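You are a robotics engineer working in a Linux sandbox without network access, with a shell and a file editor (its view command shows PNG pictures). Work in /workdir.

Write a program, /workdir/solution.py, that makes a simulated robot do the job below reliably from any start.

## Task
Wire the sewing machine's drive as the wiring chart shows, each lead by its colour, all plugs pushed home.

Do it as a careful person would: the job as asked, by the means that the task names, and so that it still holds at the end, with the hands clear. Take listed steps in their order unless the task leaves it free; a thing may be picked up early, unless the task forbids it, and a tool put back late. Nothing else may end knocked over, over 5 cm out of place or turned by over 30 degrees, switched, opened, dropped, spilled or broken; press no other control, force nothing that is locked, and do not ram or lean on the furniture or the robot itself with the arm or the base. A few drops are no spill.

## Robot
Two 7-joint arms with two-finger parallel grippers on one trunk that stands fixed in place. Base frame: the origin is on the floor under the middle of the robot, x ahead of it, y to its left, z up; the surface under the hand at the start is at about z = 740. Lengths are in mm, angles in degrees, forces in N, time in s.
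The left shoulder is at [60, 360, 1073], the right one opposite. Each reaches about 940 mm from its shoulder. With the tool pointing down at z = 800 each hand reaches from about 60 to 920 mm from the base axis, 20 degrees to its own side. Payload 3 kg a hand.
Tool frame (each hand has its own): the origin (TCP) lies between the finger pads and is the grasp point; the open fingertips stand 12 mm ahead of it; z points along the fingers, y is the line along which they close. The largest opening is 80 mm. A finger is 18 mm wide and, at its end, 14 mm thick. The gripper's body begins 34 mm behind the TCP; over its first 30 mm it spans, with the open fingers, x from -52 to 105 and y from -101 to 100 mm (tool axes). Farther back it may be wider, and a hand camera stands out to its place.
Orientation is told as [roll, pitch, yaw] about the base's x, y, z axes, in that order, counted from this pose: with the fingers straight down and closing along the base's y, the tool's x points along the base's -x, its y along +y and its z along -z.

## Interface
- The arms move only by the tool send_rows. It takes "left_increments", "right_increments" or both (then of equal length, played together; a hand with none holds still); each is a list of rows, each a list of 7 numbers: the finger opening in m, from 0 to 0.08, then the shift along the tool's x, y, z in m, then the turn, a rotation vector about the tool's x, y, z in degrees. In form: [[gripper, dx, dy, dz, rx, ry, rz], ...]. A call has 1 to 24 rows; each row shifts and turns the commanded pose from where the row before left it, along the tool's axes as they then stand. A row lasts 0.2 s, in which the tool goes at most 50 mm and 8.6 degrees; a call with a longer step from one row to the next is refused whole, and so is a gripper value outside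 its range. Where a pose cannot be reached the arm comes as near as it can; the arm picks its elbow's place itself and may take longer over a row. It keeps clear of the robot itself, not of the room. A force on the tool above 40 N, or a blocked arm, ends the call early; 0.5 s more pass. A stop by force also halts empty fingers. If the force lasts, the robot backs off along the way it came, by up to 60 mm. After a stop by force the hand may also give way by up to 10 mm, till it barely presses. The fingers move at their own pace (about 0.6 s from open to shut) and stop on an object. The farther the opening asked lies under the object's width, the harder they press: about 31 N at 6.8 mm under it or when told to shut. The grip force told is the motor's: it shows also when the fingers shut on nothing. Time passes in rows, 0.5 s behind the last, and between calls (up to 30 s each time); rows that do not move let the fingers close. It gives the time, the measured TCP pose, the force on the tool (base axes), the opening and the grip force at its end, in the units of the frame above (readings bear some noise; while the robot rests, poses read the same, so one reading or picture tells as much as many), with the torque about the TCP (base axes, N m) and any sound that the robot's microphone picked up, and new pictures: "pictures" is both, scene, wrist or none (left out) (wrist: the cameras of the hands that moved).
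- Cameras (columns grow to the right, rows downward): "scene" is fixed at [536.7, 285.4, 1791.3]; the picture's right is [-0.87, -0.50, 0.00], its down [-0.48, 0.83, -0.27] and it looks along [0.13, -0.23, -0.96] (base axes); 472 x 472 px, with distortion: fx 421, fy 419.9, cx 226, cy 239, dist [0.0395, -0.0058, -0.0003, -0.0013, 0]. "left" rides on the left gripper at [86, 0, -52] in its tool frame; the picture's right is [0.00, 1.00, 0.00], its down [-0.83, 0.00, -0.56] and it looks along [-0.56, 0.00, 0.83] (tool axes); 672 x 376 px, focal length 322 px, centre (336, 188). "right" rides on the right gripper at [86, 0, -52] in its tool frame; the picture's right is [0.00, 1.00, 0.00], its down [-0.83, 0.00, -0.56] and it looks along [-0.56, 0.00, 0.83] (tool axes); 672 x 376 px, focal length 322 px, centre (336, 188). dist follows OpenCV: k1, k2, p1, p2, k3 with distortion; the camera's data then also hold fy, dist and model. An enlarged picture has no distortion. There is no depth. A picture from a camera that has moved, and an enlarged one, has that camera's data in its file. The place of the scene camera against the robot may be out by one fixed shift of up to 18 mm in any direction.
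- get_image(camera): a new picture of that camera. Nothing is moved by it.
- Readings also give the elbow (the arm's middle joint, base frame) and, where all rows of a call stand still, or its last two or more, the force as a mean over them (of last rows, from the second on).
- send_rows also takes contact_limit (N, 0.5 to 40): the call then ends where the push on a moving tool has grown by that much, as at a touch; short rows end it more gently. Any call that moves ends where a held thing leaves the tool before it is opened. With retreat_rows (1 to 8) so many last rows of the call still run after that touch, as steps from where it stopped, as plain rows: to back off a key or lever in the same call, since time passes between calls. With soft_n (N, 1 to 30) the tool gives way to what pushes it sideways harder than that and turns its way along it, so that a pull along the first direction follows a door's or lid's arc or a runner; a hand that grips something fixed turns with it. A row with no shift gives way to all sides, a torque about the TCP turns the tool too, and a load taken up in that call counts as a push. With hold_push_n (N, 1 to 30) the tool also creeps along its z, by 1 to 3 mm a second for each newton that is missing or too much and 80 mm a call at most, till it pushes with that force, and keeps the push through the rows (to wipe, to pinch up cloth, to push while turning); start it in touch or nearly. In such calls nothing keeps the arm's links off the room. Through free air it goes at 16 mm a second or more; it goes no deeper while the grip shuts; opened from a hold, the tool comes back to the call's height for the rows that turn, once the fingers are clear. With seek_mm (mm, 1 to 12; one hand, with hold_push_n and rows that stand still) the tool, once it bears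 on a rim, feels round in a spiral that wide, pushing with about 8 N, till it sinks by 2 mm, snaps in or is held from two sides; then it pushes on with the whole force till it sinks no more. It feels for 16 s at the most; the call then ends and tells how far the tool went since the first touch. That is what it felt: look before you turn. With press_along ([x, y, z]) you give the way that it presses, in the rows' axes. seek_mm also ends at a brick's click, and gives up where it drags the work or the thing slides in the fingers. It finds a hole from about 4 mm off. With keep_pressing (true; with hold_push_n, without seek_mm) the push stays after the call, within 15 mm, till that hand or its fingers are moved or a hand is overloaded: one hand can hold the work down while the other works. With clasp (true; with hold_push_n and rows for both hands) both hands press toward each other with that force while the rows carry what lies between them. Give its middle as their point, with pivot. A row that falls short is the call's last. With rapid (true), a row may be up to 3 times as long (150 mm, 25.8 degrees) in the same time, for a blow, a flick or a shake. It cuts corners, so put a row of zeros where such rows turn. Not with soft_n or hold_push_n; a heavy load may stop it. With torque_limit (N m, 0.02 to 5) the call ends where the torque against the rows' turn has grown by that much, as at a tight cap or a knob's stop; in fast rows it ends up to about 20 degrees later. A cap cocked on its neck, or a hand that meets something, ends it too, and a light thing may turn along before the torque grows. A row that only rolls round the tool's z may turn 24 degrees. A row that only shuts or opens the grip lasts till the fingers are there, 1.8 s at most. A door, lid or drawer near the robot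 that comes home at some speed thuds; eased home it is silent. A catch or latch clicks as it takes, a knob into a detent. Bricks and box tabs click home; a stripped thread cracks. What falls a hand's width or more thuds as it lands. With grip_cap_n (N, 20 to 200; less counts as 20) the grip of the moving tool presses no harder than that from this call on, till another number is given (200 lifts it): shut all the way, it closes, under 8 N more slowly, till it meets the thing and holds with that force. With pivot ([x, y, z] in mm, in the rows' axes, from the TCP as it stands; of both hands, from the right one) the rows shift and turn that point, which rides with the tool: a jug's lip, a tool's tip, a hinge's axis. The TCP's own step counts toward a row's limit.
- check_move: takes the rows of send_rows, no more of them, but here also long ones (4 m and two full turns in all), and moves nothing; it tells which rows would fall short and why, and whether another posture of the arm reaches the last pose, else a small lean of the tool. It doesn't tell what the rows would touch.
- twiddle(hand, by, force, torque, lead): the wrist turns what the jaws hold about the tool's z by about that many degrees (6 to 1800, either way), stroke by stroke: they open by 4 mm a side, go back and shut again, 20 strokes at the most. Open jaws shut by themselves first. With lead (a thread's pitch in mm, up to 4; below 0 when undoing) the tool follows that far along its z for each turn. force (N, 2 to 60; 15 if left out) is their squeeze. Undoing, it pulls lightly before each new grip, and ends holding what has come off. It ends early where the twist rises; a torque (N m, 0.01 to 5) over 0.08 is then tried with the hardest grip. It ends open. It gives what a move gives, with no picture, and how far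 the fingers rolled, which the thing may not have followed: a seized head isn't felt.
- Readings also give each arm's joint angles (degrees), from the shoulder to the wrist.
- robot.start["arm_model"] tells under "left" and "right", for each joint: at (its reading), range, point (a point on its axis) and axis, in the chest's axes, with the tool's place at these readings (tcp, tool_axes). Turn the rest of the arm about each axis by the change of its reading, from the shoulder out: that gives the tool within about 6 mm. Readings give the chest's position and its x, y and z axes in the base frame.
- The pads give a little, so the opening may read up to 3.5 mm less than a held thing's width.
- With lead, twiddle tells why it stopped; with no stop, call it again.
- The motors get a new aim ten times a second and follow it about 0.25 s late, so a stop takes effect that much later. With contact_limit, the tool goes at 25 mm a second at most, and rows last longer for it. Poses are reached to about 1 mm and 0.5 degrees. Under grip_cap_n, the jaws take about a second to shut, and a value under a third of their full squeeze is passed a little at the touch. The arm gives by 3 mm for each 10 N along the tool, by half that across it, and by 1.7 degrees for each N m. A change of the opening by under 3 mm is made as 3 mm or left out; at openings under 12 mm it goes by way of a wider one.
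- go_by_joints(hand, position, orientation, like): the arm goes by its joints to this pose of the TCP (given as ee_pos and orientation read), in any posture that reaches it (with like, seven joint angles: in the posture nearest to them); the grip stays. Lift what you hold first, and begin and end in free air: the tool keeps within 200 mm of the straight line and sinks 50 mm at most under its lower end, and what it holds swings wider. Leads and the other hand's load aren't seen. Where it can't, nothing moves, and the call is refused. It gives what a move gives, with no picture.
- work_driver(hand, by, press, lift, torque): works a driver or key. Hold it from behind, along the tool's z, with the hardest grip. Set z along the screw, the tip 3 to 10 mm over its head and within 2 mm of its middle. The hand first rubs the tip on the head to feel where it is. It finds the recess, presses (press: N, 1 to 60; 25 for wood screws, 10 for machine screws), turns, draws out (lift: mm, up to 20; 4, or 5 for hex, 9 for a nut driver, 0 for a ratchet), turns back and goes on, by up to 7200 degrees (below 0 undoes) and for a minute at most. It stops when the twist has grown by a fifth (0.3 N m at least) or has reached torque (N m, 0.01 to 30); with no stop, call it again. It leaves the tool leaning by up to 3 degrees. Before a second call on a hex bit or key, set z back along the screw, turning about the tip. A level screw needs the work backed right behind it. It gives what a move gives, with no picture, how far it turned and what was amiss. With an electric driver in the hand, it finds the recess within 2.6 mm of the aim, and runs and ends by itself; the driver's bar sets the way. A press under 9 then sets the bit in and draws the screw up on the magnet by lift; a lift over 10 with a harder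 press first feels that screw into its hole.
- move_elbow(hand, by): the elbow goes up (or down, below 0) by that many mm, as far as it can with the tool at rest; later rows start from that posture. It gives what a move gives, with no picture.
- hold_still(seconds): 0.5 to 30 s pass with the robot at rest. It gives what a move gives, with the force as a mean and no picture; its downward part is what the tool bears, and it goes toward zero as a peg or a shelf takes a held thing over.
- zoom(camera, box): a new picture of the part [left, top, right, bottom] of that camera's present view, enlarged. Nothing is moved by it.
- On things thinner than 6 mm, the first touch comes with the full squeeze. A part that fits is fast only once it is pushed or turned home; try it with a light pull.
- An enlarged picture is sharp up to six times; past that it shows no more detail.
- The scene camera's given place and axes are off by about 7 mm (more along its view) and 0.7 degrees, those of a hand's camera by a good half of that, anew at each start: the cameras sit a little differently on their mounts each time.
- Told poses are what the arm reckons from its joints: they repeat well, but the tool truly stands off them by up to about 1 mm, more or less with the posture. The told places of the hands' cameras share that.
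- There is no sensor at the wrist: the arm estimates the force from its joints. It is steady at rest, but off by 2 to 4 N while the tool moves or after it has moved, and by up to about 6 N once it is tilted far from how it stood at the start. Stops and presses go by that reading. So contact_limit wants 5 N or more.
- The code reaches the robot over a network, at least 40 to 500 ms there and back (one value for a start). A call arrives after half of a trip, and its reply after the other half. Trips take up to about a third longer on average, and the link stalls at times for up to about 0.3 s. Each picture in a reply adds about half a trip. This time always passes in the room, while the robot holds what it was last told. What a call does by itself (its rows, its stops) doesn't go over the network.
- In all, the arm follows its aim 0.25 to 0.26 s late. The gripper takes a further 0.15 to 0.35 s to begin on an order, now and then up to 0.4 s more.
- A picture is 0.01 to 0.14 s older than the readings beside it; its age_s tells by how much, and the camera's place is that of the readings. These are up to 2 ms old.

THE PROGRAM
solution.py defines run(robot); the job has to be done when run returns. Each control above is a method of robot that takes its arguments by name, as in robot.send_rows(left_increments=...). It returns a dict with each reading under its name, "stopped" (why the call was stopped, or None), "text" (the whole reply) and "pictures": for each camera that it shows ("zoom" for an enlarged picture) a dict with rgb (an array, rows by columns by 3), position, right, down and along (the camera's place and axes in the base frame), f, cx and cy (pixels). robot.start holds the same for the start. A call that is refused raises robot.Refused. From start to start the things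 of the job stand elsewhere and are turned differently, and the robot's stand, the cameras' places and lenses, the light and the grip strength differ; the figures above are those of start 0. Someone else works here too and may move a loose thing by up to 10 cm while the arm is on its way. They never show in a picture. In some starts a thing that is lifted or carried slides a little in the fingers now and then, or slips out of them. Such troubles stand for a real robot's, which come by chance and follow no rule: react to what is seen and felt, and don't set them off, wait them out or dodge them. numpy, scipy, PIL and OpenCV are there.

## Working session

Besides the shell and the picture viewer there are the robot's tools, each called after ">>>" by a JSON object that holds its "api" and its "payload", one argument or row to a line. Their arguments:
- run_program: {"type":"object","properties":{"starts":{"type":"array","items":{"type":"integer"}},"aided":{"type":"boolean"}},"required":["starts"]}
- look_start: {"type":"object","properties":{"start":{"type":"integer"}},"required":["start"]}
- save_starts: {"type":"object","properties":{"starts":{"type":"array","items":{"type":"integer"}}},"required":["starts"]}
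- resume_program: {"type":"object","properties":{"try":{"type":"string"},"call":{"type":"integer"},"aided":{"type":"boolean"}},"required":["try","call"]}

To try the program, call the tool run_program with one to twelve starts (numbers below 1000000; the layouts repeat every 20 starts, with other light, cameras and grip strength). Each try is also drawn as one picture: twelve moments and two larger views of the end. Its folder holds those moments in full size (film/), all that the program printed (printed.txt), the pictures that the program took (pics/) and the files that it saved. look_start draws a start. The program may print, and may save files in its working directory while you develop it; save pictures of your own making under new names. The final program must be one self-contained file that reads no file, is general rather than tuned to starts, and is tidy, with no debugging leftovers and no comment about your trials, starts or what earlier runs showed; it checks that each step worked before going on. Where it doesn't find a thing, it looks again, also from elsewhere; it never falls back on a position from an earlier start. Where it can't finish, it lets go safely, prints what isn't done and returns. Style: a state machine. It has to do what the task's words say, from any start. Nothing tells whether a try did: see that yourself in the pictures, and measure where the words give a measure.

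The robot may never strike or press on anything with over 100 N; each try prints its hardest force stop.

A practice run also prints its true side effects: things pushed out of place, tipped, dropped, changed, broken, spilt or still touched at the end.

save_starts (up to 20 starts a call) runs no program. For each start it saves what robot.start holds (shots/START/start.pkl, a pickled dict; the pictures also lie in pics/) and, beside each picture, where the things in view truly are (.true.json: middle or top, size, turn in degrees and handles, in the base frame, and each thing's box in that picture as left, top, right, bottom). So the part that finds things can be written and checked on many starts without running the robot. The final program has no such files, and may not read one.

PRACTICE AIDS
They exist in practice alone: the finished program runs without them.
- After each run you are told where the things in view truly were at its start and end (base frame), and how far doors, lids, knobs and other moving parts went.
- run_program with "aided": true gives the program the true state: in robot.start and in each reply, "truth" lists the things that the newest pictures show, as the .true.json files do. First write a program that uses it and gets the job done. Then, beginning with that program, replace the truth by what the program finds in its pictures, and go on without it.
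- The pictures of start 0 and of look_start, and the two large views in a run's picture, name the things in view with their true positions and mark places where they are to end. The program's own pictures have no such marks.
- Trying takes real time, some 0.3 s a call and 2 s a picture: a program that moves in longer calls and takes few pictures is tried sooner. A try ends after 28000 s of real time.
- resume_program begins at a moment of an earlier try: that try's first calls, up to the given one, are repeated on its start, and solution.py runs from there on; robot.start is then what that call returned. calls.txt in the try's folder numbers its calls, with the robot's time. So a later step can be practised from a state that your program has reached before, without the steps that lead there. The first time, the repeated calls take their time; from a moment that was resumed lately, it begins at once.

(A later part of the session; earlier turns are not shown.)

```bash
cd /workdir && wc -l src/* && cat src/p0_head.py src/p1_arm.py src/p2_hand.py
```

```text
   55 src/p0_head.py
   69 src/p1_arm.py
  178 src/p2_hand.py
  132 src/p3_sockets.py
  156 src/p4_plugs.py
  125 src/p5_plan.py
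  715 total
"""Wires the sewing machine's drive: every lead from the control unit to the unit that the chart names.

Lengths are in mm, angles in degrees and forces in N, in the base frame unless told otherwise.
"""
import itertools
import math
from dataclasses import dataclass, replace

import cv2
import numpy as np
from scipy.ndimage import percentile_filter
from scipy.optimize import least_squares
from scipy.spatial.transform import Rotation as Rot

# The wiring chart: each lead's colour, its kind of plug, and its sockets on the control unit and on the other unit.
CHART = {
    'yellow': ('flat', '1', 'encoder'),
    'red': ('thick', '2', 'power'),
    'green': ('flat', '3', 'treadle'),
    'black': ('thin', '4', 'lifter'),
    'blue': ('flat', '5', 'panel'),
    'white': ('thin', '6', 'lamp'),
}
SOCKET_KINDS = {name: kind for kind, *names in CHART.values() for name in names}
# The other units' sockets from the control unit outward, to its left (1) and to its right (-1).
UNIT_SOCKETS = {1: ('encoder', 'power', 'treadle'), -1: ('panel', 'lifter', 'lamp')}

TABLE = 740.0
SOCKET_HEIGHT = 34.0
X, Y, Z = np.eye(3)
FINGERS_DOWN = np.diag([-1.0, 1.0, -1.0])
CAMERA_IN_TOOL = np.array([86.0, 0.0, -52.0])


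class Trouble(Exception):
    """A step could not be done."""


def tool_axes(yaw, lean):
    """The tool's axes with the fingers leaning from straight down toward the direction yaw."""
    return Rot.from_euler('yz', [-lean, yaw], degrees=True).as_matrix() @ FINGERS_DOWN


def heading(yaw):
    return np.array([math.cos(math.radians(yaw)), math.sin(math.radians(yaw)), 0.0])


def wrap(angle):
    return (angle + 180) % 360 - 180


def grid(*ranges):
    return np.array(list(itertools.product(*ranges)), float)


def turn(axis, angle):
    """Rotation matrices about one axis, for an array of angles in radians."""
    return Rot.from_rotvec(np.multiply.outer(np.atleast_1d(angle), axis)).as_matrix()


def angle_about(axis, a, b):
    """The turn about the axis that brings a round to b."""
    return np.arctan2(np.cross(a, b) @ axis, np.sum(a * b, -1) - (a @ axis) * (b @ axis))


def two_turns(w1, w2, a, b, sign):
    """Angles (t1, t2) with turn(w1, t1) @ turn(w2, t2) @ a = b, for axes at right angles."""
    c1, c2 = b @ w1, a @ w2
    with np.errstate(invalid='ignore'):
        c3 = sign * np.sqrt(np.sum(a * a, -1) - c1 ** 2 - c2 ** 2)
    mid = c1[:, None] * w1 + c2[:, None] * w2 + c3[:, None] * np.cross(w1, w2)
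    return angle_about(w1, mid, b), angle_about(w2, a, mid)


class Arm:
    """Kinematics of one arm, from the model that the robot tells."""

    def __init__(self, start, hand):
        model, chest = start['arm_model'][hand], np.array(start['chest position'])
        self.at, self.range = np.array(model['at']), np.array(model['range'])
        self.point, self.tcp = np.array(model['point']) + chest, np.array(model['tcp']) + chest
        self.axis = np.array(model['axis'])
        self.axis /= np.linalg.norm(self.axis, axis=1)[:, None]
        self.tool = Rot.from_matrix(np.array(model['tool_axes']).T).as_matrix()

    def forward(self, q):
        """For postures q (n, 7): the TCPs, the tool axes and a point on every joint."""
        q = np.radians(np.atleast_2d(q) - self.at)
        R, t, joints = np.tile(np.eye(3), (len(q), 1, 1)), np.zeros((len(q), 3)), []
        for point, axis, angle in zip(self.point, self.axis, q.T):
            joints.append(R @ point + t)
            R = R @ turn(axis, angle)
            t = joints[-1] - R @ point
        return R @ self.tcp + t, R @ self.tool, np.stack(joints, 1)

    def postures(self, p, R):
        """A dense sample of the postures within the joint ranges that reach the pose."""
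        w, shoulder, elbow, wrist = self.axis, self.point[0], self.point[3], self.point[4]
        t7 = np.radians(np.arange(*self.range[6], 2.0) - self.at[6])
        R7 = R @ self.tool.T
        R6 = R7 @ turn(w[6], -t7)
        reach = p + R7 @ (self.point[6] - self.tcp) + R6 @ (wrist - self.point[6]) - shoulder
        upper, fore = (v - w[3] * (v @ w[3]) for v in (shoulder - elbow, wrist - elbow))
        cos = (upper @ upper + fore @ fore - np.sum(reach ** 2, 1)) / (2 * np.linalg.norm(upper) * np.linalg.norm(fore))
        ok = np.abs(cos) < 1
        t7, R6, reach = t7[ok], R6[ok], reach[ok]
        if not ok.any():
            return np.zeros((0, 7))
        bend = angle_about(w[3], fore, upper)
        t4 = bend - np.sign(bend) * np.arccos(cos[ok])
        back = turn(w[3], -t4) @ (shoulder - elbow) + elbow - wrist
        found = []
        for wrist_side in (1, -1):
            t5, t6 = np.nan_to_num(two_turns(w[4], w[5], -np.einsum('nji,nj->ni', R6, reach), back, wrist_side), nan=9.0)
            R3 = R6 @ (turn(w[3], t4) @ turn(w[4], t5) @ turn(w[5], t6)).transpose(0, 2, 1)
            for shoulder_side in (1, -1):
                t1, t2 = np.nan_to_num(two_turns(w[0], w[1], np.tile(w[2], (len(R3), 1)), R3 @ w[2], shoulder_side))
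                t3 = angle_about(w[2], w[1], (turn(w[0], t1) @ turn(w[1], t2)).transpose(0, 2, 1) @ R3 @ w[1])
                found.append(np.degrees([t1, t2, t3, t4, t5, t6, t7]).T[t5 != 9.0] + self.at)
        middle = self.range.mean(1)
        q = (np.vstack(found) - middle + 180) % 360 - 180 + middle
        return q[np.all((q > self.range[:, 0]) & (q < self.range[:, 1]), 1)]


@dataclass
class View:
    """A picture with its camera; the columns of axes are the picture's right, down and along."""
    rgb: np.ndarray
    place: np.ndarray
    axes: np.ndarray
    focal: float
    centre: np.ndarray

    def project(self, points):
        local = (points - self.place) @ self.axes
        return self.centre + self.focal * local[..., :2] / np.maximum(local[..., 2:], 1.0)

    def sample(self, image, points):
        """The image's values at a two-dimensional array of points; nan outside the picture."""
        return sample(image, self.project(points))

    def remounted(self, mount):
        """The same picture with its camera shifted and turned in its own axes."""
        return replace(self, place=self.place + self.axes @ mount[:3],
                       axes=self.axes @ Rot.from_rotvec(mount[3:], degrees=True).as_matrix())


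def sample(image, pixels):
    return cv2.remap(image, pixels.astype(np.float32), None, cv2.INTER_LINEAR, borderValue=(np.nan,) * 4)


def hand_outline(opening):
    """Points on the hand's fingers, body, rear box and camera, in the tool's axes."""
    inner, outer = opening / 2, opening / 2 + 15
    return np.vstack([
        grid([-9, 9], [-outer, -inner, inner, outer], [12, -10]),
        grid([-13, 13], np.linspace(-101, 101, 9), [-34]),
        grid([-22, 22], np.linspace(-101, 101, 9), [-46]),
        grid([-32, 32], np.linspace(-101, 101, 5), [-100]),
        grid([-52], [-17, 17], [-45, -88]),
        grid([91], [-22, -11, 0, 11, 22], [-47]),
        grid([108], [-22, -11, 0, 11, 22], [-70])])


def clearance(points, boxes):
    """How far points stand outside the nearest of some boxes, each given by two corners."""
    return np.min([np.maximum(low - points, points - high).max(-1) for low, high in boxes], 0)


class Hand:
    """One arm with its gripper and its camera."""

    def __init__(self, robot, name):
        self.robot, self.name = robot, name
        self.side = 1 if name == 'left' else -1
        self.arm = Arm(robot.start, name)
        self.opening = 80.0
        self.mount = np.zeros(6)
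        self.obstacles = [(np.array([-1e4, -1e4, 0]), np.array([1e4, 1e4, TABLE]))]
        self.read(robot.start)

    def read(self, reply, aim=None):
        """Takes the readings of a reply; further rows count from aim, or else from the measured pose."""
        self.tcp = np.array(reply[self.name + '_ee_pos'])
        self.axes = Rot.from_euler('xyz', reply[self.name + '_orientation'], degrees=True).as_matrix() @ FINGERS_DOWN
        self.joints = np.array(reply[self.name + '_joint angles'])
        self.width = reply[self.name + '_grip_width']
        self.force = np.array(reply[self.name + '_ft_force'])
        arrived = aim is not None and not reply['stopped'] and np.linalg.norm(aim[0] - self.tcp) < 2.5
        self.aim = aim if arrived else (self.tcp, self.axes)
        return arrived

    def send(self, rows, **options):
        return self.robot.send_rows(**{self.name + '_increments': np.asarray(rows, float).tolist()}, **options)

    def line(self, point, axes=None, step=30.0, **options):
        """Goes straight to a pose near by, and tells whether it got there."""
        start, first = self.aim
        axes = first if axes is None else axes
        spin = Rot.from_matrix(first.T @ axes).as_rotvec(degrees=True)
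        count = min(24, math.ceil(max(np.linalg.norm(point - start) / step, np.linalg.norm(spin) / 6, 1)))
        on_the_way = first @ Rot.from_rotvec(np.outer(np.arange(count) / count, spin), degrees=True).as_matrix()
        rows = [[self.opening / 1000, *((point - start) @ now / count / 1000), *(spin / count)] for now in on_the_way]
        return self.read(self.send(rows, **options), (point, axes))

    def shift(self, by, **options):
        return self.line(self.aim[0] + by, **options)

    def grip(self, opening):
        self.opening = opening
        self.shift(np.zeros(3))

    def look(self, box=None):
        """A picture of the hand's camera, or the enlarged part of it."""
        if box is None:
            shot = self.robot.get_image(camera=self.name)['pictures'][self.name]
        else:
            shot = self.robot.zoom(camera=self.name, box=[int(edge) for edge in box])['pictures']['zoom']
        axes = Rot.from_matrix(np.array([shot['right'], shot['down'], shot['along']]).T).as_matrix()
        view = View(shot['rgb'], np.array(shot['position']), axes, shot['f'], np.array([shot['cx'], shot['cy']]))
        return view.remounted(self.mount)

    def strain(self, q):
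        """How awkward postures are: near joint limits, with the elbow low or inward, or twisted."""
        margin = np.minimum(q - self.arm.range[:, 0], self.arm.range[:, 1] - q)
        elbow = self.arm.forward(q)[2][:, 3]
        return (np.sum(3 * np.exp(-margin / 4), 1) + (np.maximum(0, 1250 - elbow[:, 2]) / 120) ** 2
                + (np.maximum(0, 170 - self.side * elbow[:, 1]) / 80) ** 2
                + np.abs(q[:, 4]) / 120 + 5 * (np.abs(q[:, 2]) > 115))

    def ease(self, point, axes):
        """The strain of the best posture for a pose."""
        options = self.arm.postures(point, axes)
        return self.strain(options).min() if len(options) else np.inf

    def route(self, first, last, slack, arch=0.0, depth=2):
        """Postures that lead on to the last one with the TCP within slack of a straight or arched way."""
        share = np.linspace(0, 1, 13)[:, None]
        tcp, axes, _ = self.arm.forward(first + share * (last - first))
        straight = tcp[0] + share * (tcp[-1] - tcp[0])
        if depth and (arch or np.linalg.norm(tcp - straight, axis=1).max() > slack):
            options = self.arm.postures(straight[6] + arch * (Z - X / 2), axes[6])
            if len(options):
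                via = options[np.argmin(self.strain(options) + np.linalg.norm(options - (first + last) / 2, axis=1) / 15)]
                return self.route(first, via, slack, 0, depth - 1) + self.route(via, last, slack, 0, depth - 1)
        return [last]

    def is_clear(self, way, reach):
        """Whether the hand and the wrist stay clear on a way, and the TCP within reach of the straight line."""
        q = np.vstack([np.linspace(a, b, 20) for a, b in zip(way, way[1:])])
        tcp, axes, joints = self.arm.forward(q)
        outline = tcp[:, None] + hand_outline(self.opening) @ axes.transpose(0, 2, 1)
        room = np.minimum(clearance(outline, self.obstacles).min(1), clearance(joints[:, 3:], self.obstacles).min(1) - 70)
        straight = np.linspace(tcp[0], tcp[-1], 30)
        stray = np.linalg.norm(tcp[:, None] - straight, axis=2).min(1).max()
        low_enough = tcp[:, 2].min() > min(tcp[0, 2], tcp[-1, 2], TABLE + 100) - 12
        return room.min() > min(20, room[0] - 3, room[-1] - 3) and stray < reach and low_enough

    def ways(self, point, axes, slack):
        """Clear ways to a pose, as lists of postures, the best first."""
        goals = self.arm.postures(point, axes)
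        if not len(goals):
            return
        cost = self.strain(goals) + np.linalg.norm(goals - self.joints, axis=1) / 200
        distinct = []
        for index in np.argsort(cost):
            if all(np.linalg.norm(goals[index] - goals[other]) > 40 for other in distinct):
                distinct.append(index)
        for index, arch in sorted(itertools.product(distinct[:6], (0, 40, 100)), key=lambda c: cost[c[0]] + c[1] / 80):
            way = self.route(self.joints, goals[index], slack, arch)
            if self.is_clear([self.joints] + way, 2 * slack + 1.2 * arch):
                yield way

    def hop(self, point, axes, posture):
        angles = Rot.from_matrix(axes @ FINGERS_DOWN).as_euler('xyz', degrees=True)
        reply = self.robot.go_by_joints(hand=self.name, position=point.tolist(), orientation=angles.tolist(),
                                        like=posture.tolist())
        return self.read(reply, (point, axes))

    def travel(self, point, axes, slack=70.0):
        """Goes through free air to a pose, in a posture that leaves room to move on from there."""
        for attempt in range(4):
            way = next(itertools.islice(self.ways(point, axes, slack), attempt, None), None)
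            if way is None:
                break
            tcps, frames, _ = self.arm.forward(np.array(way))
            tcps[-1], frames[-1] = point, axes
            try:
                if all(self.hop(*stage) for stage in zip(tcps, frames, way)):
                    return
            except self.robot.Refused:
                continue
        raise Trouble(f'the {self.name} hand has no free way to {np.round(point)}')

    def aim_camera(self, place, yaw, lean):
        axes = tool_axes(yaw, lean)
        self.travel(place - axes @ CAMERA_IN_TOOL, axes)

    def park(self):
        self.travel(np.array([350.0, 480.0 * self.side, TABLE + 340]), FINGERS_DOWN)
```

```bash
cd /workdir && cat src/p3_sockets.py src/p4_plugs.py
```

```text
def beside(image, outlines, gap, count=1):
    """The image's values just inside and just outside a batch of outlines that run clockwise in the picture."""
    along = np.diff(outlines, axis=1)[:, :, None]
    inward = along[..., ::-1] * [-1, 1] / (np.linalg.norm(along, axis=-1, keepdims=True) + 1e-9)
    on = outlines[:, :-1, None] + along * ((np.arange(count) + 0.5) / count)[:, None]
    return [sample(image, (on + side * gap * inward).reshape(len(outlines), -1, 2)) for side in (1, -1)]


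def climb(score, start, steps, rounds=5):
    """The parameters near start with the highest score, by ever finer grids; score takes a batch."""
    best, steps = np.array(start, float), np.array(steps, float)
    around = grid(*[range(-2, 3)] * len(best))
    for _ in range(rounds):
        scores = score(best + around * steps)
        best = best + around[np.argmax(scores)] * steps
        steps *= 0.5
    return best, scores.max()


def log_picture(view, blur=0.7):
    return np.log(cv2.GaussianBlur(view.rgb.astype(np.float32), (0, 0), blur) + 12)


# The outline of a dark finger pad at the full opening, in the axes of a camera that sits as it should.
PAD = np.array([[51, 55.1, 97.4], [51, 40.0, 87.0], [51, 38.8, 84.9], [51, 30.4, 98.7], [40, 30.3, 97.9],
                [40, 33.6, 100.3], [40, 34.6, 98.9], [40, 37.0, 102.9], [40, 41.3, 104.7], [40, 45.8, 101.8]])


def camera_shift(view):
    """How far the camera sits off its told place, in its own axes, from where it sees the open fingers."""
    grey = log_picture(view).mean(2)

    def score(shifts, gap):
        pads = [view.place + (pad - shifts[:, None]) @ view.axes.T for pad in (PAD * [-1, 1, 1], PAD[::-1])]
        sides = [beside(grey, view.project(pad), gap, 5) for pad in pads]
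        return np.mean([np.clip(np.nan_to_num(outer - inner), -0.2, 0.8) for inner, outer in sides], (0, 2))

    shifts = grid(np.arange(-10, 10.1, 1), np.arange(-10, 10.1, 1), np.arange(-16, 16.1, 2))
    return climb(lambda batch: score(batch, 1.0), shifts[np.argmax(score(shifts, 3.0))], [0.5, 0.5, 1.0])


def ring(width, height, square):
    """A closed outline across the x axis: a rectangle or an ellipse."""
    angles = np.radians(np.arange(0, 361, 45))
    across = np.stack([np.cos(angles), np.sin(angles)], 1)
    across = np.round(across) if square else across * 1.05
    return np.column_stack([np.zeros(len(angles)), across * [width / 2, height / 2]])


HOLES = {'flat': ring(13, 9.5, True), 'thick': ring(10.6, 10.6, False), 'thin': ring(6.6, 6.6, False)}
CONTROL_PITCH = 39.0


def hole_score(view, grey, kind, centres):
    """How much darker it is inside a socket's outline than on its rim or outside, all the way round."""
    outlines = view.project(centres[:, None] + HOLES[kind])
    inner, outer = beside(grey, outlines, 1.6, 2)
    rim = beside(grey, outlines, 0.0, 2)[0]
    contrast = np.clip(np.nan_to_num(np.maximum(rim, outer) - inner), -0.5, 1.2)
    return contrast.mean(1) - contrast.std(1)


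def find_control_unit(view):
    """The middle of the control unit's six sockets, and how well they match."""
    grey, steps = log_picture(view).mean(2), 30
    ys = np.arange(-450, 450, CONTROL_PITCH / steps)
    best = (None, -np.inf)
    for x in np.arange(view.place[0] + 120, view.place[0] + 560, 2.0):
        line = np.column_stack([np.full(len(ys), x), ys, np.full(len(ys), TABLE + SOCKET_HEIGHT)])
        scores = {kind: hole_score(view, grey, kind, line) for kind in HOLES}
        match = np.mean([np.roll(scores[SOCKET_KINDS[str(index + 1)]], index * steps) for index in range(6)], 0)
        if match.max() > best[1]:
            best = (line[np.argmax(match)] - 2.5 * CONTROL_PITCH * Y, match.max())
    return best


def sight_holes(view, face):
    """The sockets that a picture shows on the plane of the units' faces: (y, kind, pixel) for each."""
    grey, kinds = log_picture(view).mean(2), list(HOLES)
    reach = 0.93 * np.linalg.norm([face - view.place[0], view.place[2] - TABLE - SOCKET_HEIGHT])
    centres = grid([face], view.place[1] + np.arange(-reach, reach, 0.7),
                   TABLE + SOCKET_HEIGHT + np.arange(-6, 6.1, 0.75))
    scores = np.array([hole_score(view, grey, kind, centres) for kind in kinds])
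    found = []
    while scores.max() > 0.18:
        index, place = np.unravel_index(np.argmax(scores), scores.shape)
        kind, near = kinds[index], centres[place]
        off, _ = climb(lambda batch: hole_score(view, grey, kind, near + batch @ [Y, Z]), [0, 0], [0.3, 0.3], 3)
        if abs(near[1] - view.place[1]) < reach - 8:
            found.append((near[1] + off[0], kind, view.project(near + off @ [Y, Z])))
        scores[:, np.abs(centres[:, 1] - near[1]) < 20] = 0
    return found


def name_sockets(sightings, middle, side):
    """Rough y of the sockets by name: the control unit's by number, the others by their order and shape."""
    ys = {str(number): middle[1] + (3.5 - number) * CONTROL_PITCH for number in range(1, 7)}
    reached = 3 * CONTROL_PITCH
    for name in UNIT_SOCKETS[side]:
        beyond = [side * (y - middle[1]) for y, kind, _ in sightings if kind == SOCKET_KINDS[name]]
        beyond = [distance for distance in beyond if reached + 30 < distance < reached + 135]
        if not beyond:
            raise Trouble(f'the socket {name} is not seen')
        reached = np.median([distance for distance in beyond if distance < min(beyond) + 15])
        ys[name] = middle[1] + side * reached
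    return ys


def locate_sockets(wide, close, shift, middle, side):
    """The sockets' places by name and the camera's mount, fitted together to a wide and some close pictures."""
    mount = np.r_[shift, 0, 0, 0]
    views = [wide] + close
    sightings = [sight_holes(view.remounted(mount), middle[0]) for view in views]
    ys = name_sockets(sum(sightings[1:], []), middle, side)
    seen = [(view, index, pixel) for view, holes in zip(views, sightings) for y, _, pixel in holes
            for index, rough in enumerate(ys.values()) if abs(y - rough) < 12]
    pads = PAD.mean(0) * [0, 1, 1]
    start = np.r_[mount, middle[0], middle[2], list(ys.values())]

    def misfit(x):
        errors = [(x[:3] + Rot.from_rotvec(x[3:6], degrees=True).apply(pads - shift) - pads) * 2, x[3:6], (x - start)[8:] / 100]
        for view, index, pixel in seen:
            socket, true = np.array([x[6], x[8 + index], x[7]]), view.remounted(x[:6])
            errors.append((true.project(socket) - pixel) * ((socket - true.place) @ true.axes[:, 2]) / true.focal)
        return np.concatenate(errors)

    fit = least_squares(misfit, start, loss='soft_l1', f_scale=0.4)
    if len(seen) < 12 or np.percentile(np.abs(fit.fun), 90) > 1.0:
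        raise Trouble('the pictures of the sockets disagree')
    return {name: np.array([fit.x[6], y, fit.x[7]]) for name, y in zip(ys, fit.x[8:])}, fit.x[:6]


# A plug's own axes: the origin in the middle of its body, x toward its metal tip, z up.
BODY_SIZES = {'flat': (17.0, 14.0), 'thick': (18.0, 18.0), 'thin': (13.0, 13.0)}
TIP_LENGTHS = {'flat': 12.0, 'thick': 12.0, 'thin': 9.0}
BODY_END = 14.0
SLEEVE_END = -25.0
HUES = {'red': (1.0, -0.5, -0.5), 'yellow': (0.7, 0.4, -1.0), 'green': (-0.7, 0.8, -0.1), 'blue': (-0.8, -0.15, 1.0)}


@dataclass
class Plug:
    """A plug as it lies on the table."""
    colour: str
    x: float
    y: float
    yaw: float
    match: float = 0.0

    @property
    def kind(self):
        return CHART[self.colour][0]

    @property
    def width(self):
        return BODY_SIZES[self.kind][0]

    @property
    def middle(self):
        return np.array([self.x, self.y, TABLE + BODY_SIZES[self.kind][1] / 2])

    def body(self, inset=0.0):
        """Points round both ends of the body, in the plug's axes."""
        width, height = BODY_SIZES[self.kind]
        end = ring(width - 2 * inset, height - 2 * inset, self.kind == 'flat')
        return np.vstack([end + (BODY_END - inset) * X, end - (BODY_END - inset) * X])

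    def placed(self, points, poses=None):
        """Points of the plug's axes in the base frame, for its own pose or for a batch of (x, y, yaw)."""
        if poses is None:
            return self.placed(points, np.array([[self.x, self.y, self.yaw]]))[0]
        origins = np.column_stack([poses[:, :2], np.full(len(poses), self.middle[2])])
        return origins[:, None] + points @ turn(Z, np.radians(poses[:, 2])).transpose(0, 2, 1)

    def distance(self, points):
        """How far points lie outside the plug, seen from above."""
        offset = points[..., :2] - self.middle[:2]
        along, aside = offset @ heading(self.yaw)[:2], np.abs(offset @ heading(self.yaw + 90)[:2])
        half = self.width / 2 - (0 if self.kind == 'flat' else 0.7)
        parts = (-BODY_END, BODY_END, half), (0, BODY_END + TIP_LENGTHS[self.kind], half - 3), (SLEEVE_END, 0, 3.5)
        gaps = [np.maximum(np.maximum(back - along, along - front), aside - side) for back, front, side in parts]
        return np.min(gaps, 0).astype(np.float32)

    def contour(self, view):
        """The points of the body that make its outline in a picture, clockwise and closed."""
        points = self.body()
        hull = cv2.convexHull(view.project(self.placed(points)).astype(np.float32), returnPoints=False)[:, 0]
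        return points[np.r_[hull, hull[0]]]


def ramp(value, low, high):
    return np.clip((value - low) / (high - low), 0, 1)


def table_grid(low, high, step, height):
    xs, ys = np.meshgrid(np.arange(low[0], high[0], step), np.arange(low[1], high[1], step), indexing='ij')
    return np.dstack([xs, ys, np.full_like(xs, height)])


def colour_maps(view, area):
    """For each lead's colour, how much every pixel has of it, judged against the bare table round it."""
    picture = log_picture(view, 0.6)
    bare = view.sample(picture, table_grid(*area, 3.0, TABLE)).reshape(-1, 3)
    picture -= np.nanmedian(bare, 0)
    light = picture.mean(2)
    tint = picture - light[..., None]
    strength = np.linalg.norm(tint, axis=2)
    maps = {'all': picture}
    for colour, hue in HUES.items():
        hue = np.array(hue, np.float32) - np.mean(hue, dtype=np.float32)
        agreement = tint @ hue / np.linalg.norm(hue) / (strength + 1e-6)
        maps[colour] = ramp(agreement, 0.80, 0.90) * ramp(strength, 0.12, 0.36)
    grey = 1 - ramp(strength, 0.14, 0.28)
    small = cv2.resize(light, None, fx=0.2, fy=0.2, interpolation=cv2.INTER_AREA)
    around = np.maximum(cv2.resize(percentile_filter(small, 72, 21), light.shape[::-1]), -0.25)
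    maps['black'] = grey * ramp(around - light, 0.35, 0.70)
    maps['white'] = grey * ramp(light - around, 0.02, 0.18)
    return maps


def along_contour(view, image, plug, poses, gap):
    """An image's values inside and outside a plug's outline for a batch of poses, and each sample's share of it."""
    outlines = view.project(plug.placed(plug.contour(view), poses))
    shares = np.repeat(np.linalg.norm(np.diff(outlines[0], axis=0), axis=1), 4)
    return *beside(image, outlines, gap, 4), shares / shares.sum()


def plug_score(view, maps, plug, poses):
    """How well poses of a plug fit a picture: a body of its colour, and a black sleeve and a cord behind it."""
    def at(name, points):
        return np.nan_to_num(view.sample(maps[name], plug.placed(np.array(points, float), poses))).mean(1)

    own, half = plug.colour, plug.width / 2
    scale = view.focal / np.linalg.norm(plug.middle - view.place)
    inner, outer, shares = along_contour(view, maps[own], plug, poses, 2.0 * scale)
    if own == 'white':
        inner = np.fmax(inner, along_contour(view, maps[own], plug, poses, 4.5 * scale)[0])
    edge = np.nan_to_num(inner - outer) @ shares
    filled = at(own, grid([-8, -4, 0, 5, 10], [-half / 2, 0, half / 2], [3]))
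    sleeve = at('black', [[-21, 0, 0], [-22.5, 0, 0], [-19, 0, 1]])
    cord = np.max([at(own, [[-29, aside, -2], [-32, aside * 1.3, -2]]) for aside in (-2, 0, 2)], 0)
    cord -= at(own, grid([-28, -31], [-8, 8], [0]))
    tip = 1 - at(own if own != 'white' else 'black', grid([21, 24, 27], [0], [1]))
    return edge * (0.15 + 0.35 * filled + 0.25 * sleeve + 0.15 * cord + 0.1 * tip)


def edge_score(view, picture, plug, poses):
    """How sharply the picture changes across a plug's outline."""
    inner, outer, shares = along_contour(view, picture, plug, poses, 0.9)
    return np.tanh(np.linalg.norm(np.nan_to_num(inner - outer), axis=-1) / 0.5) @ shares


def fit_plug(view, maps, plug, steps=(1.5, 1.5, 5.0)):
    """The pose near a guess at which a plug fits best, first by its colours, then by its edges too."""
    pose = [plug.x, plug.y, plug.yaw]
    for sharp in (0, 1):
        pose, _ = climb(lambda poses: plug_score(view, maps, plug, poses) + sharp * edge_score(view, maps['all'], plug, poses),
                        pose, np.array(steps) / (1 + 2 * sharp), 3)
        plug = Plug(plug.colour, pose[0], pose[1], wrap(pose[2]))
    return replace(plug, match=plug_score(view, maps, plug, pose[None])[0])


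def find_plugs(view, maps, area, colour):
    """The plugs of one colour that lie on an area of the table, the clearest first."""
    points = table_grid(*area, 1.0, TABLE + 8)
    disc = cv2.getStructuringElement(cv2.MORPH_ELLIPSE, (13, 13)).astype(np.float32)
    solid = cv2.filter2D(np.nan_to_num(view.sample(maps[colour], points)), -1, disc / disc.sum())
    solid += cv2.GaussianBlur(solid, (0, 0), 6) - 1.5 * cv2.blur(solid, (71, 71))
    found = []
    for _ in range(8):
        row, column = np.unravel_index(np.argmax(solid), solid.shape)
        if solid[row, column] < 0.5:
            break
        cv2.circle(solid, (column, row), 14, 0, -1)
        x, y, _ = points[row, column]
        tries = []
        for yaw in range(-180, 180, 20):
            poses = grid(x + np.arange(-6, 7, 2), y + np.arange(-6, 7, 2), [yaw - 5, yaw + 5])
            scores = plug_score(view, maps, Plug(colour, x, y, yaw), poses)
            tries.append(Plug(colour, *poses[np.argmax(scores)], scores.max()))
        found.append(fit_plug(view, maps, max(tries, key=lambda plug: plug.match)))
    plugs = []
    for plug in sorted(found, key=lambda plug: -plug.match):
        if plug.match > 0.25 and all(np.linalg.norm(plug.middle - other.middle) > 13 for other in plugs):
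            plugs.append(plug)
    return plugs
```

```bash
cd /workdir && cat src/p5_plan.py; cat dev/lib.py dev/dbg.py dev/r2.py dev/t_plan.py dev/t_plug.py; ls runs dev
```

```text
LEAN = 30.0
HOLD_BACK = 9.0


def grasp_height(lean):
    """The TCP's height at which the fingertips just clear the table."""
    return TABLE + 1.2 + 12 * np.cos(np.radians(lean)) + 9 * np.sin(np.radians(lean))


@dataclass
class Grasp:
    """A way to take a plug. A true one holds it fit for its socket; any other serves to move it."""
    plug: Plug
    along: float
    ahead: float
    aside: float
    skew: float
    lean: float
    opening: float
    true: bool
    cost: float

    def pose(self):
        yaw = self.plug.yaw + self.skew
        point = self.plug.placed(self.along * X[None])[0] + self.ahead * heading(yaw) + self.aside * heading(yaw + 90)
        return np.r_[point[:2], grasp_height(self.lean)], tool_axes(yaw, self.lean)


class Bench:
    """The table in front of the row of units."""

    def __init__(self, middle):
        self.face, self.middle = middle[0], middle[1]
        self.area = np.array([[self.face - 288, self.middle - 428], [self.face - 8, self.middle + 445]])
        self.obstacles = [(np.array([-1e4, -1e4, 0]), np.array([1e4, 1e4, TABLE])),
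                          (np.array([self.face, -1e4, 0]), np.array([1e4, 1e4, TABLE + 180])),
                          (np.array([self.face + 190, -1e4, 0]), np.array([1e4, 1e4, 1e4])),
                          (np.array([self.face - 300, self.middle + 475, 0]), np.array([1e4, 1e4, TABLE + 240]))]

    def room(self, poses):
        """How far the hand stays from the units and the things beside them, for poses (x, y, yaw, lean)."""
        axes = Rot.from_euler('yz', poses[:, [3, 2]] * [-1, 1], degrees=True).as_matrix() @ FINGERS_DOWN
        tcps = np.column_stack([poses[:, :2], grasp_height(poses[:, 3])])
        return clearance(tcps[:, None] + hand_outline(60) @ axes.transpose(0, 2, 1), self.obstacles[1:]).min(1)


class Clutter:
    """What lies round one plug, as maps of the table with one cell for a millimetre."""

    def __init__(self, bench, view, maps, plugs, plug):
        self.bench, self.plug, self.corner = bench, plug, plug.middle[:2] - 270
        cells = table_grid(self.corner, self.corner + 540, 1.0, TABLE + 3)
        self.own = plug.distance(cells)
        self.others = np.full_like(self.own, 100)
        for other in plugs:
            if other is not plug:
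                self.others = np.minimum(self.others, other.distance(cells))
        lying = np.nan_to_num(view.sample(np.max([maps[colour] for colour in CHART], 0), cells))
        hidden = np.zeros(view.rgb.shape[:2], np.float32)
        for each in plugs:
            cv2.fillPoly(hidden, [np.round(view.project(each.placed(each.contour(view)))).astype(np.int32)], 1)
        hidden = np.nan_to_num(view.sample(cv2.dilate(hidden, np.ones((7, 7))), cells))
        self.cords = (ramp(lying, 0.5, 0.9) * (1 - hidden) * (np.minimum(self.own, self.others) > 3)).astype(np.float32)

    def under(self, chart, poses, ahead, aside):
        """A map's values at points given ahead of and aside from poses (x, y, yaw); each has one row for a pose."""
        cos, sin = np.cos(np.radians(poses[:, 2:3])), np.sin(np.radians(poses[:, 2:3]))
        cells = np.dstack([poses[:, 1:2] + ahead * sin + aside * cos, poses[:, 0:1] + ahead * cos - aside * sin])
        return np.nan_to_num(sample(chart, cells - self.corner[::-1]))

    def hindrance(self, poses, lean, opening):
        """The cost of bringing the hand down at poses (x, y, yaw); infinite where it would meet a plug or a unit."""
        ahead, out, side = grid(np.linspace(-10, 12, 7), np.linspace(0, 14.5, 5), [-1, 1]).T
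        finger_room = self.under(self.others, poses, ahead, side * (opening[:, None] / 2 + out)).min(1)
        between = self.under(self.others, poses, ahead, side * opening[:, None] * out / 30).min(1)
        ahead, out, side = grid(np.linspace(-6, 8, 6), np.linspace(0, 1, 11), [-1, 1]).T
        cords = self.under(self.cords, poses, ahead, side * (6 + out * (opening[:, None] / 2 + 10))).mean(1)
        ahead, aside = grid(np.linspace(-125, -97, 6), np.linspace(-23, 23, 9)).T
        camera_room = np.where(lean > 26, self.under(self.others, poses, ahead, aside).min(1), 100)
        wall_room = self.bench.room(np.column_stack([poses, lean]))
        cost = 25 * cords + 3 * ramp(finger_room, 4, 0.5) ** 2 + 1.5 * ramp(camera_room, 8, 1) + 2 * ramp(wall_room, 10, 3)
        return np.where((finger_room > 0.7) & (between > 0.5) & (camera_room > 1) & (wall_room > 3), cost, np.inf)

    def grasps(self, true):
        """The true or the rough ways to take the plug, the best first."""
        plug = self.plug
        if true:
            leans = [LEAN] if plug.colour == 'blue' else [LEAN, 26]
            options = grid([0], [-HOLD_BACK], np.arange(-3, 3.1, 0.5), [0, -6, 6, -12, 12], leans, plug.width + np.array([6, 8, 12]))
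        else:
            skews = np.arange(-180, 180, 7.5)
            options = np.vstack([grid([0], [-8, -4, 0], [-4, 0, 4], skews, [10, LEAN], [24, 30, 36, 42, 48, 54, 60]),
                                 grid([-28], [0], [-3, 0, 3], skews[np.abs(wrap(2 * skews)) < 61], [10, LEAN], [14, 18, 24, 30])])
        along, ahead, aside, skew, lean, opening = options.T
        yaw = plug.yaw + skew
        cos, sin = np.cos(np.radians(yaw)), np.sin(np.radians(yaw))
        held = plug.middle + np.outer(along, heading(plug.yaw))
        poses = np.column_stack([held[:, 0] + ahead * cos - aside * sin, held[:, 1] + ahead * sin + aside * cos, yaw])
        front, out, side = grid(np.linspace(-10, 12, 9), [0, 4, 9, 14.5], [-1, 1]).T
        own_room = self.under(self.own, poses, front, side * (opening[:, None] / 2 + out)).min(1)
        askew = np.abs(wrap(2 * skew)) / 2
        cost = self.hindrance(poses, lean, opening) + 3 * ramp(own_room, 4, 0.5) ** 2 + opening / 60 + np.abs(aside) / 8
        cost += askew / 6 + (LEAN - lean) / 2 if true else (askew / 28) ** 2 + np.abs(ahead + 2) / 8 + 1.5 * (along != 0)
        cost[own_room < 0.7] = np.inf
        return [Grasp(plug, *options[index], true, cost[index]) for index in np.argsort(cost) if cost[index] < np.inf]

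    def spots(self, grasp):
        """Places to lay the plug down from a grasp so that a true one can follow, the best first."""
        plug, face = self.plug, self.bench.face
        poses = grid(np.arange(face - 230, face - 60, 10), plug.y + np.arange(-140, 141, 10), np.arange(-90, 91, 15))
        ahead, aside = grid(np.linspace(-60, 28, 23), [-8, -4, 0, 4, 8]).T
        plug_room = self.under(self.others, poses, ahead, aside).min(1)
        cost = 10 * self.under(self.cords, poses, ahead, aside).mean(1) + 4 * ramp(plug_room, 25, 3)
        cost += np.hypot(poses[:, 0] - plug.x, poses[:, 1] - plug.y) / 50 + np.abs(wrap(poses[:, 2] - plug.yaw)) / 45
        count = np.ones(len(poses))
        held = np.column_stack([plug.placed(grasp.along * X[None], poses)[:, 0, :2], poses[:, 2] + grasp.skew])
        cost += self.hindrance(held, grasp.lean * count, grasp.opening * count)
        cost += self.hindrance(poses, LEAN * count, (plug.width + 10) * count)
        swung = np.column_stack([poses[:, :2], poses[:, 2] + 25 * np.sign(poses[:, 2] + 1), LEAN * count])
        cost += 4 * ramp(np.minimum(self.bench.room(swung), self.bench.room(np.column_stack([held, grasp.lean * count]))), 25, 5)
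        inside = (poses[:, 1] > self.bench.area[0, 1] + 60) & (poses[:, 1] < self.bench.area[1, 1] - 100)
        cost[(plug_room < 3) | ~inside] = np.inf
        return [Plug(plug.colour, *poses[index]) for index in np.argsort(cost)[:40] if cost[index] < np.inf]


import pickle, glob, json, time, sys, os
for _f in sorted(glob.glob('/workdir/src/p[0-9]*.py')): exec(compile(open(_f).read(), _f, 'exec'))
np.set_printoptions(precision=1, suppress=True, linewidth=200)
def load(f):
    d = pickle.load(open(f, 'rb'))
    v = View(*[d[k] for k in ('rgb', 'place', 'axes', 'focal', 'centre')]); v.extra = d
    return v
def mont(ims, cols, out='/workdir/v/m.png', labels=None):
    h = max(i.shape[0] for i in ims); w = max(i.shape[1] for i in ims)
    W = np.zeros((h * ((len(ims) + cols - 1) // cols), w * cols, 3), np.uint8)
    for k, i in enumerate(ims):
        i = np.nan_to_num(i)
        if i.ndim == 2: i = np.dstack([i] * 3)
        i = np.ascontiguousarray(np.clip(i, 0, 255).astype(np.uint8))
        if labels: cv2.putText(i, str(labels[k]), (3, 14), cv2.FONT_HERSHEY_SIMPLEX, 0.5, (255, 0, 255), 1)
        W[k // cols * h:k // cols * h + i.shape[0], k % cols * w:k % cols * w + i.shape[1]] = i
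    cv2.imwrite(out, W[..., ::-1])
import pickle, time
np.set_printoptions(precision=1, suppress=True, linewidth=200)
def keep(name, view, **extra):
    pickle.dump(dict(view.__dict__, **extra), open(name + '.pkl', 'wb'))
def run(robot):
    L, R = Hand(robot, 'left'), Hand(robot, 'right')
    R.park()
    for h in (L, R):
        n = h.name[0]
        h.aim_camera(np.array([330., 60 * h.side, 940]), 0, 25)
        v = h.look(); keep(n + '_wide', v)
        m, s = camera_shift(v)
        c, s = find_control_unit(v.remounted(np.r_[m, 0, 0, 0]))
        h.obstacles = h.obstacles + [(np.array([c[0] - 5, -1e4, 0]), np.array([1e4, 1e4, 925]))]
        for i, d in enumerate((60, 210, 340)):
            h.aim_camera(c + [-170, d * h.side, 55], 0, 30); keep(n + '_close%d' % i, h.look(), c=c)
        for i, (yaw, lean, off) in enumerate([(-40, 20, [-190, 150, 120]), (40, 20, [-190, -150, 120])][::h.side]):
            try:
                h.aim_camera(c + off, yaw, lean); keep(n + '_side%d' % i, h.look())
            except Trouble as e: print(e)
        h.aim_camera(c + [-200, 150 * h.side, 306], 0, -20); keep(n + '_over', h.look())
        h.park()
__name__='x'
exec(open('dev/t_plug.py').read())
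for k in range(10):
    for n,cols in (('r',('black','blue','white')),('l',('yellow','red','green'))):
        S,m=cal[k,n]; v=load(f'runs/011_start{k}/{n}_over.pkl').remounted(m); B=Bench(S['1']-97.5*Y)
        t=time.time(); maps=colour_maps(v,B.area)
        plugs=[p for c in CHART for p in find_plugs(v,maps,B.area,c)[:2] if p.match>.4]; out=[]
        for p in plugs:
            if p.colour in cols:
                C=Clutter(B,v,maps,plugs,p); g=C.grasps(True)
                if g: g=g[0]; out.append('%s T%.1f'%(p.colour[:3],g.cost))
                else:
                    g=C.grasps(False)
                    if g:
                        g=g[0]; sp=C.spots(g)
                        out.append('%s(%d,%d) R%.1f[s%d l%d o%d]->%s'%(p.colour[:3],B.face-p.x,p.yaw,g.cost,g.skew,g.lean,g.opening,'(%d,%+d,%d)'%(B.face-sp[0].x,sp[0].y-p.y,sp[0].yaw) if sp else None))
                    else: out.append('%s(%d,%d) NONE'%(p.colour[:3],B.face-p.x,p.yaw))
        print(k,n,' '.join(out),'%.1fs'%(time.time()-t))
exec(open('dev/lib.py').read())
cal=pickle.load(open('dev/cal.pkl','rb'))
def truth(k):
    T={}
    for f in glob.glob(f'shots/{k}/pics/*.true.json'):
        for t in json.load(open(f))['things']:
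            if t['name'].endswith(' plug'): T[(t['name'].split()[0],tuple(t['centre']))]=t['yaw']
    return T
def draw(im,v,p,z=2,col=(255,0,255)):
    P=lambda q:np.round(((v.project(p.placed(np.array(q,float)))+.5)*z-.5)*16).astype(np.int32)
    cv2.polylines(im,[P(p.contour(v)),P([[0,0,0],[14+TIP_LENGTHS[p.kind],0,0]])],False,col,1,cv2.LINE_AA,4)
    cv2.putText(im,'%s%.0f'%(p.colour[:3],p.match*100),tuple((P([[0,0,0]])[0]//16+[8,-12]).tolist()),cv2.FONT_HERSHEY_SIMPLEX,.4,col,1)
if __name__=='__main__':
  ims=[];E=[]
  for k in range(10):
    for n,cols in (('r',('black','blue','white')),('l',('yellow','red','green'))):
        S,m=cal[k,n]; v=load(f'runs/011_start{k}/{n}_over.pkl').remounted(m); F,Yc=S['1'][0],S['1'][1]-97.5
        area=([F-285,Yc-425],[F-8,Yc+450]); t=time.time()
        maps=colour_maps(v,area); T=truth(k); out=[]
        im=cv2.resize(v.rgb,None,fx=2,fy=2,interpolation=cv2.INTER_CUBIC)
        for c in cols:
            for p in find_plugs(v,maps,area,c):
                draw(im,v,p)
                tt=[(np.linalg.norm(np.array(q[:2])-p.middle[:2]),q,y) for (cc,q),y in T.items() if cc==c]
                if tt and min(tt)[0]<15:
                    d,q,y=min(tt); y+=-90 if n=='l' else 90; e=p.middle-q
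                    e=[e@heading(y),e@heading(y+90),wrap(p.yaw-y)]; E.append((c,e))
                    out.append('%s%.0f(%.1f %.1f %.0f)'%(c[:3],p.match*100,*e))
                else: out.append('%s%.0f?'%(c[:3],p.match*100))
        print(k,n,' '.join(out),'%.1fs'%(time.time()-t)); ims.append(im[:600,300:1100])
  for c in CHART:
    e=np.array([e for cc,e in E if cc==c])
    if len(e): print(c,e.mean(0),e.std(0))
  mont([ims[i][:420] for i in (6,8,14,18)],2)
dev:
arm.py
base.py
cal.pkl
dbg.py
e1.py
e2.py
e3.py
e4.py
e5.py
e6.py
e7.py
geo.py
kin.py
lib.py
mont.py
r1.py
r2.py
t_arm.py
t_ba.py
t_maps.py
t_pad.py
t_pad2.py
t_pad3.py
t_plan.py
t_plug.py
t_post.py
t_route.py
t_sock.py
t_surv.py

runs:
002_start1
003_start0
004_start0
005_start0
006_start0
007_start0
008_start0
009_start3
010_start0
010_start1
010_start2
010_start3
011_start0
011_start1
011_start2
011_start3
011_start4
011_start5
011_start6
011_start7
011_start8
011_start9
```

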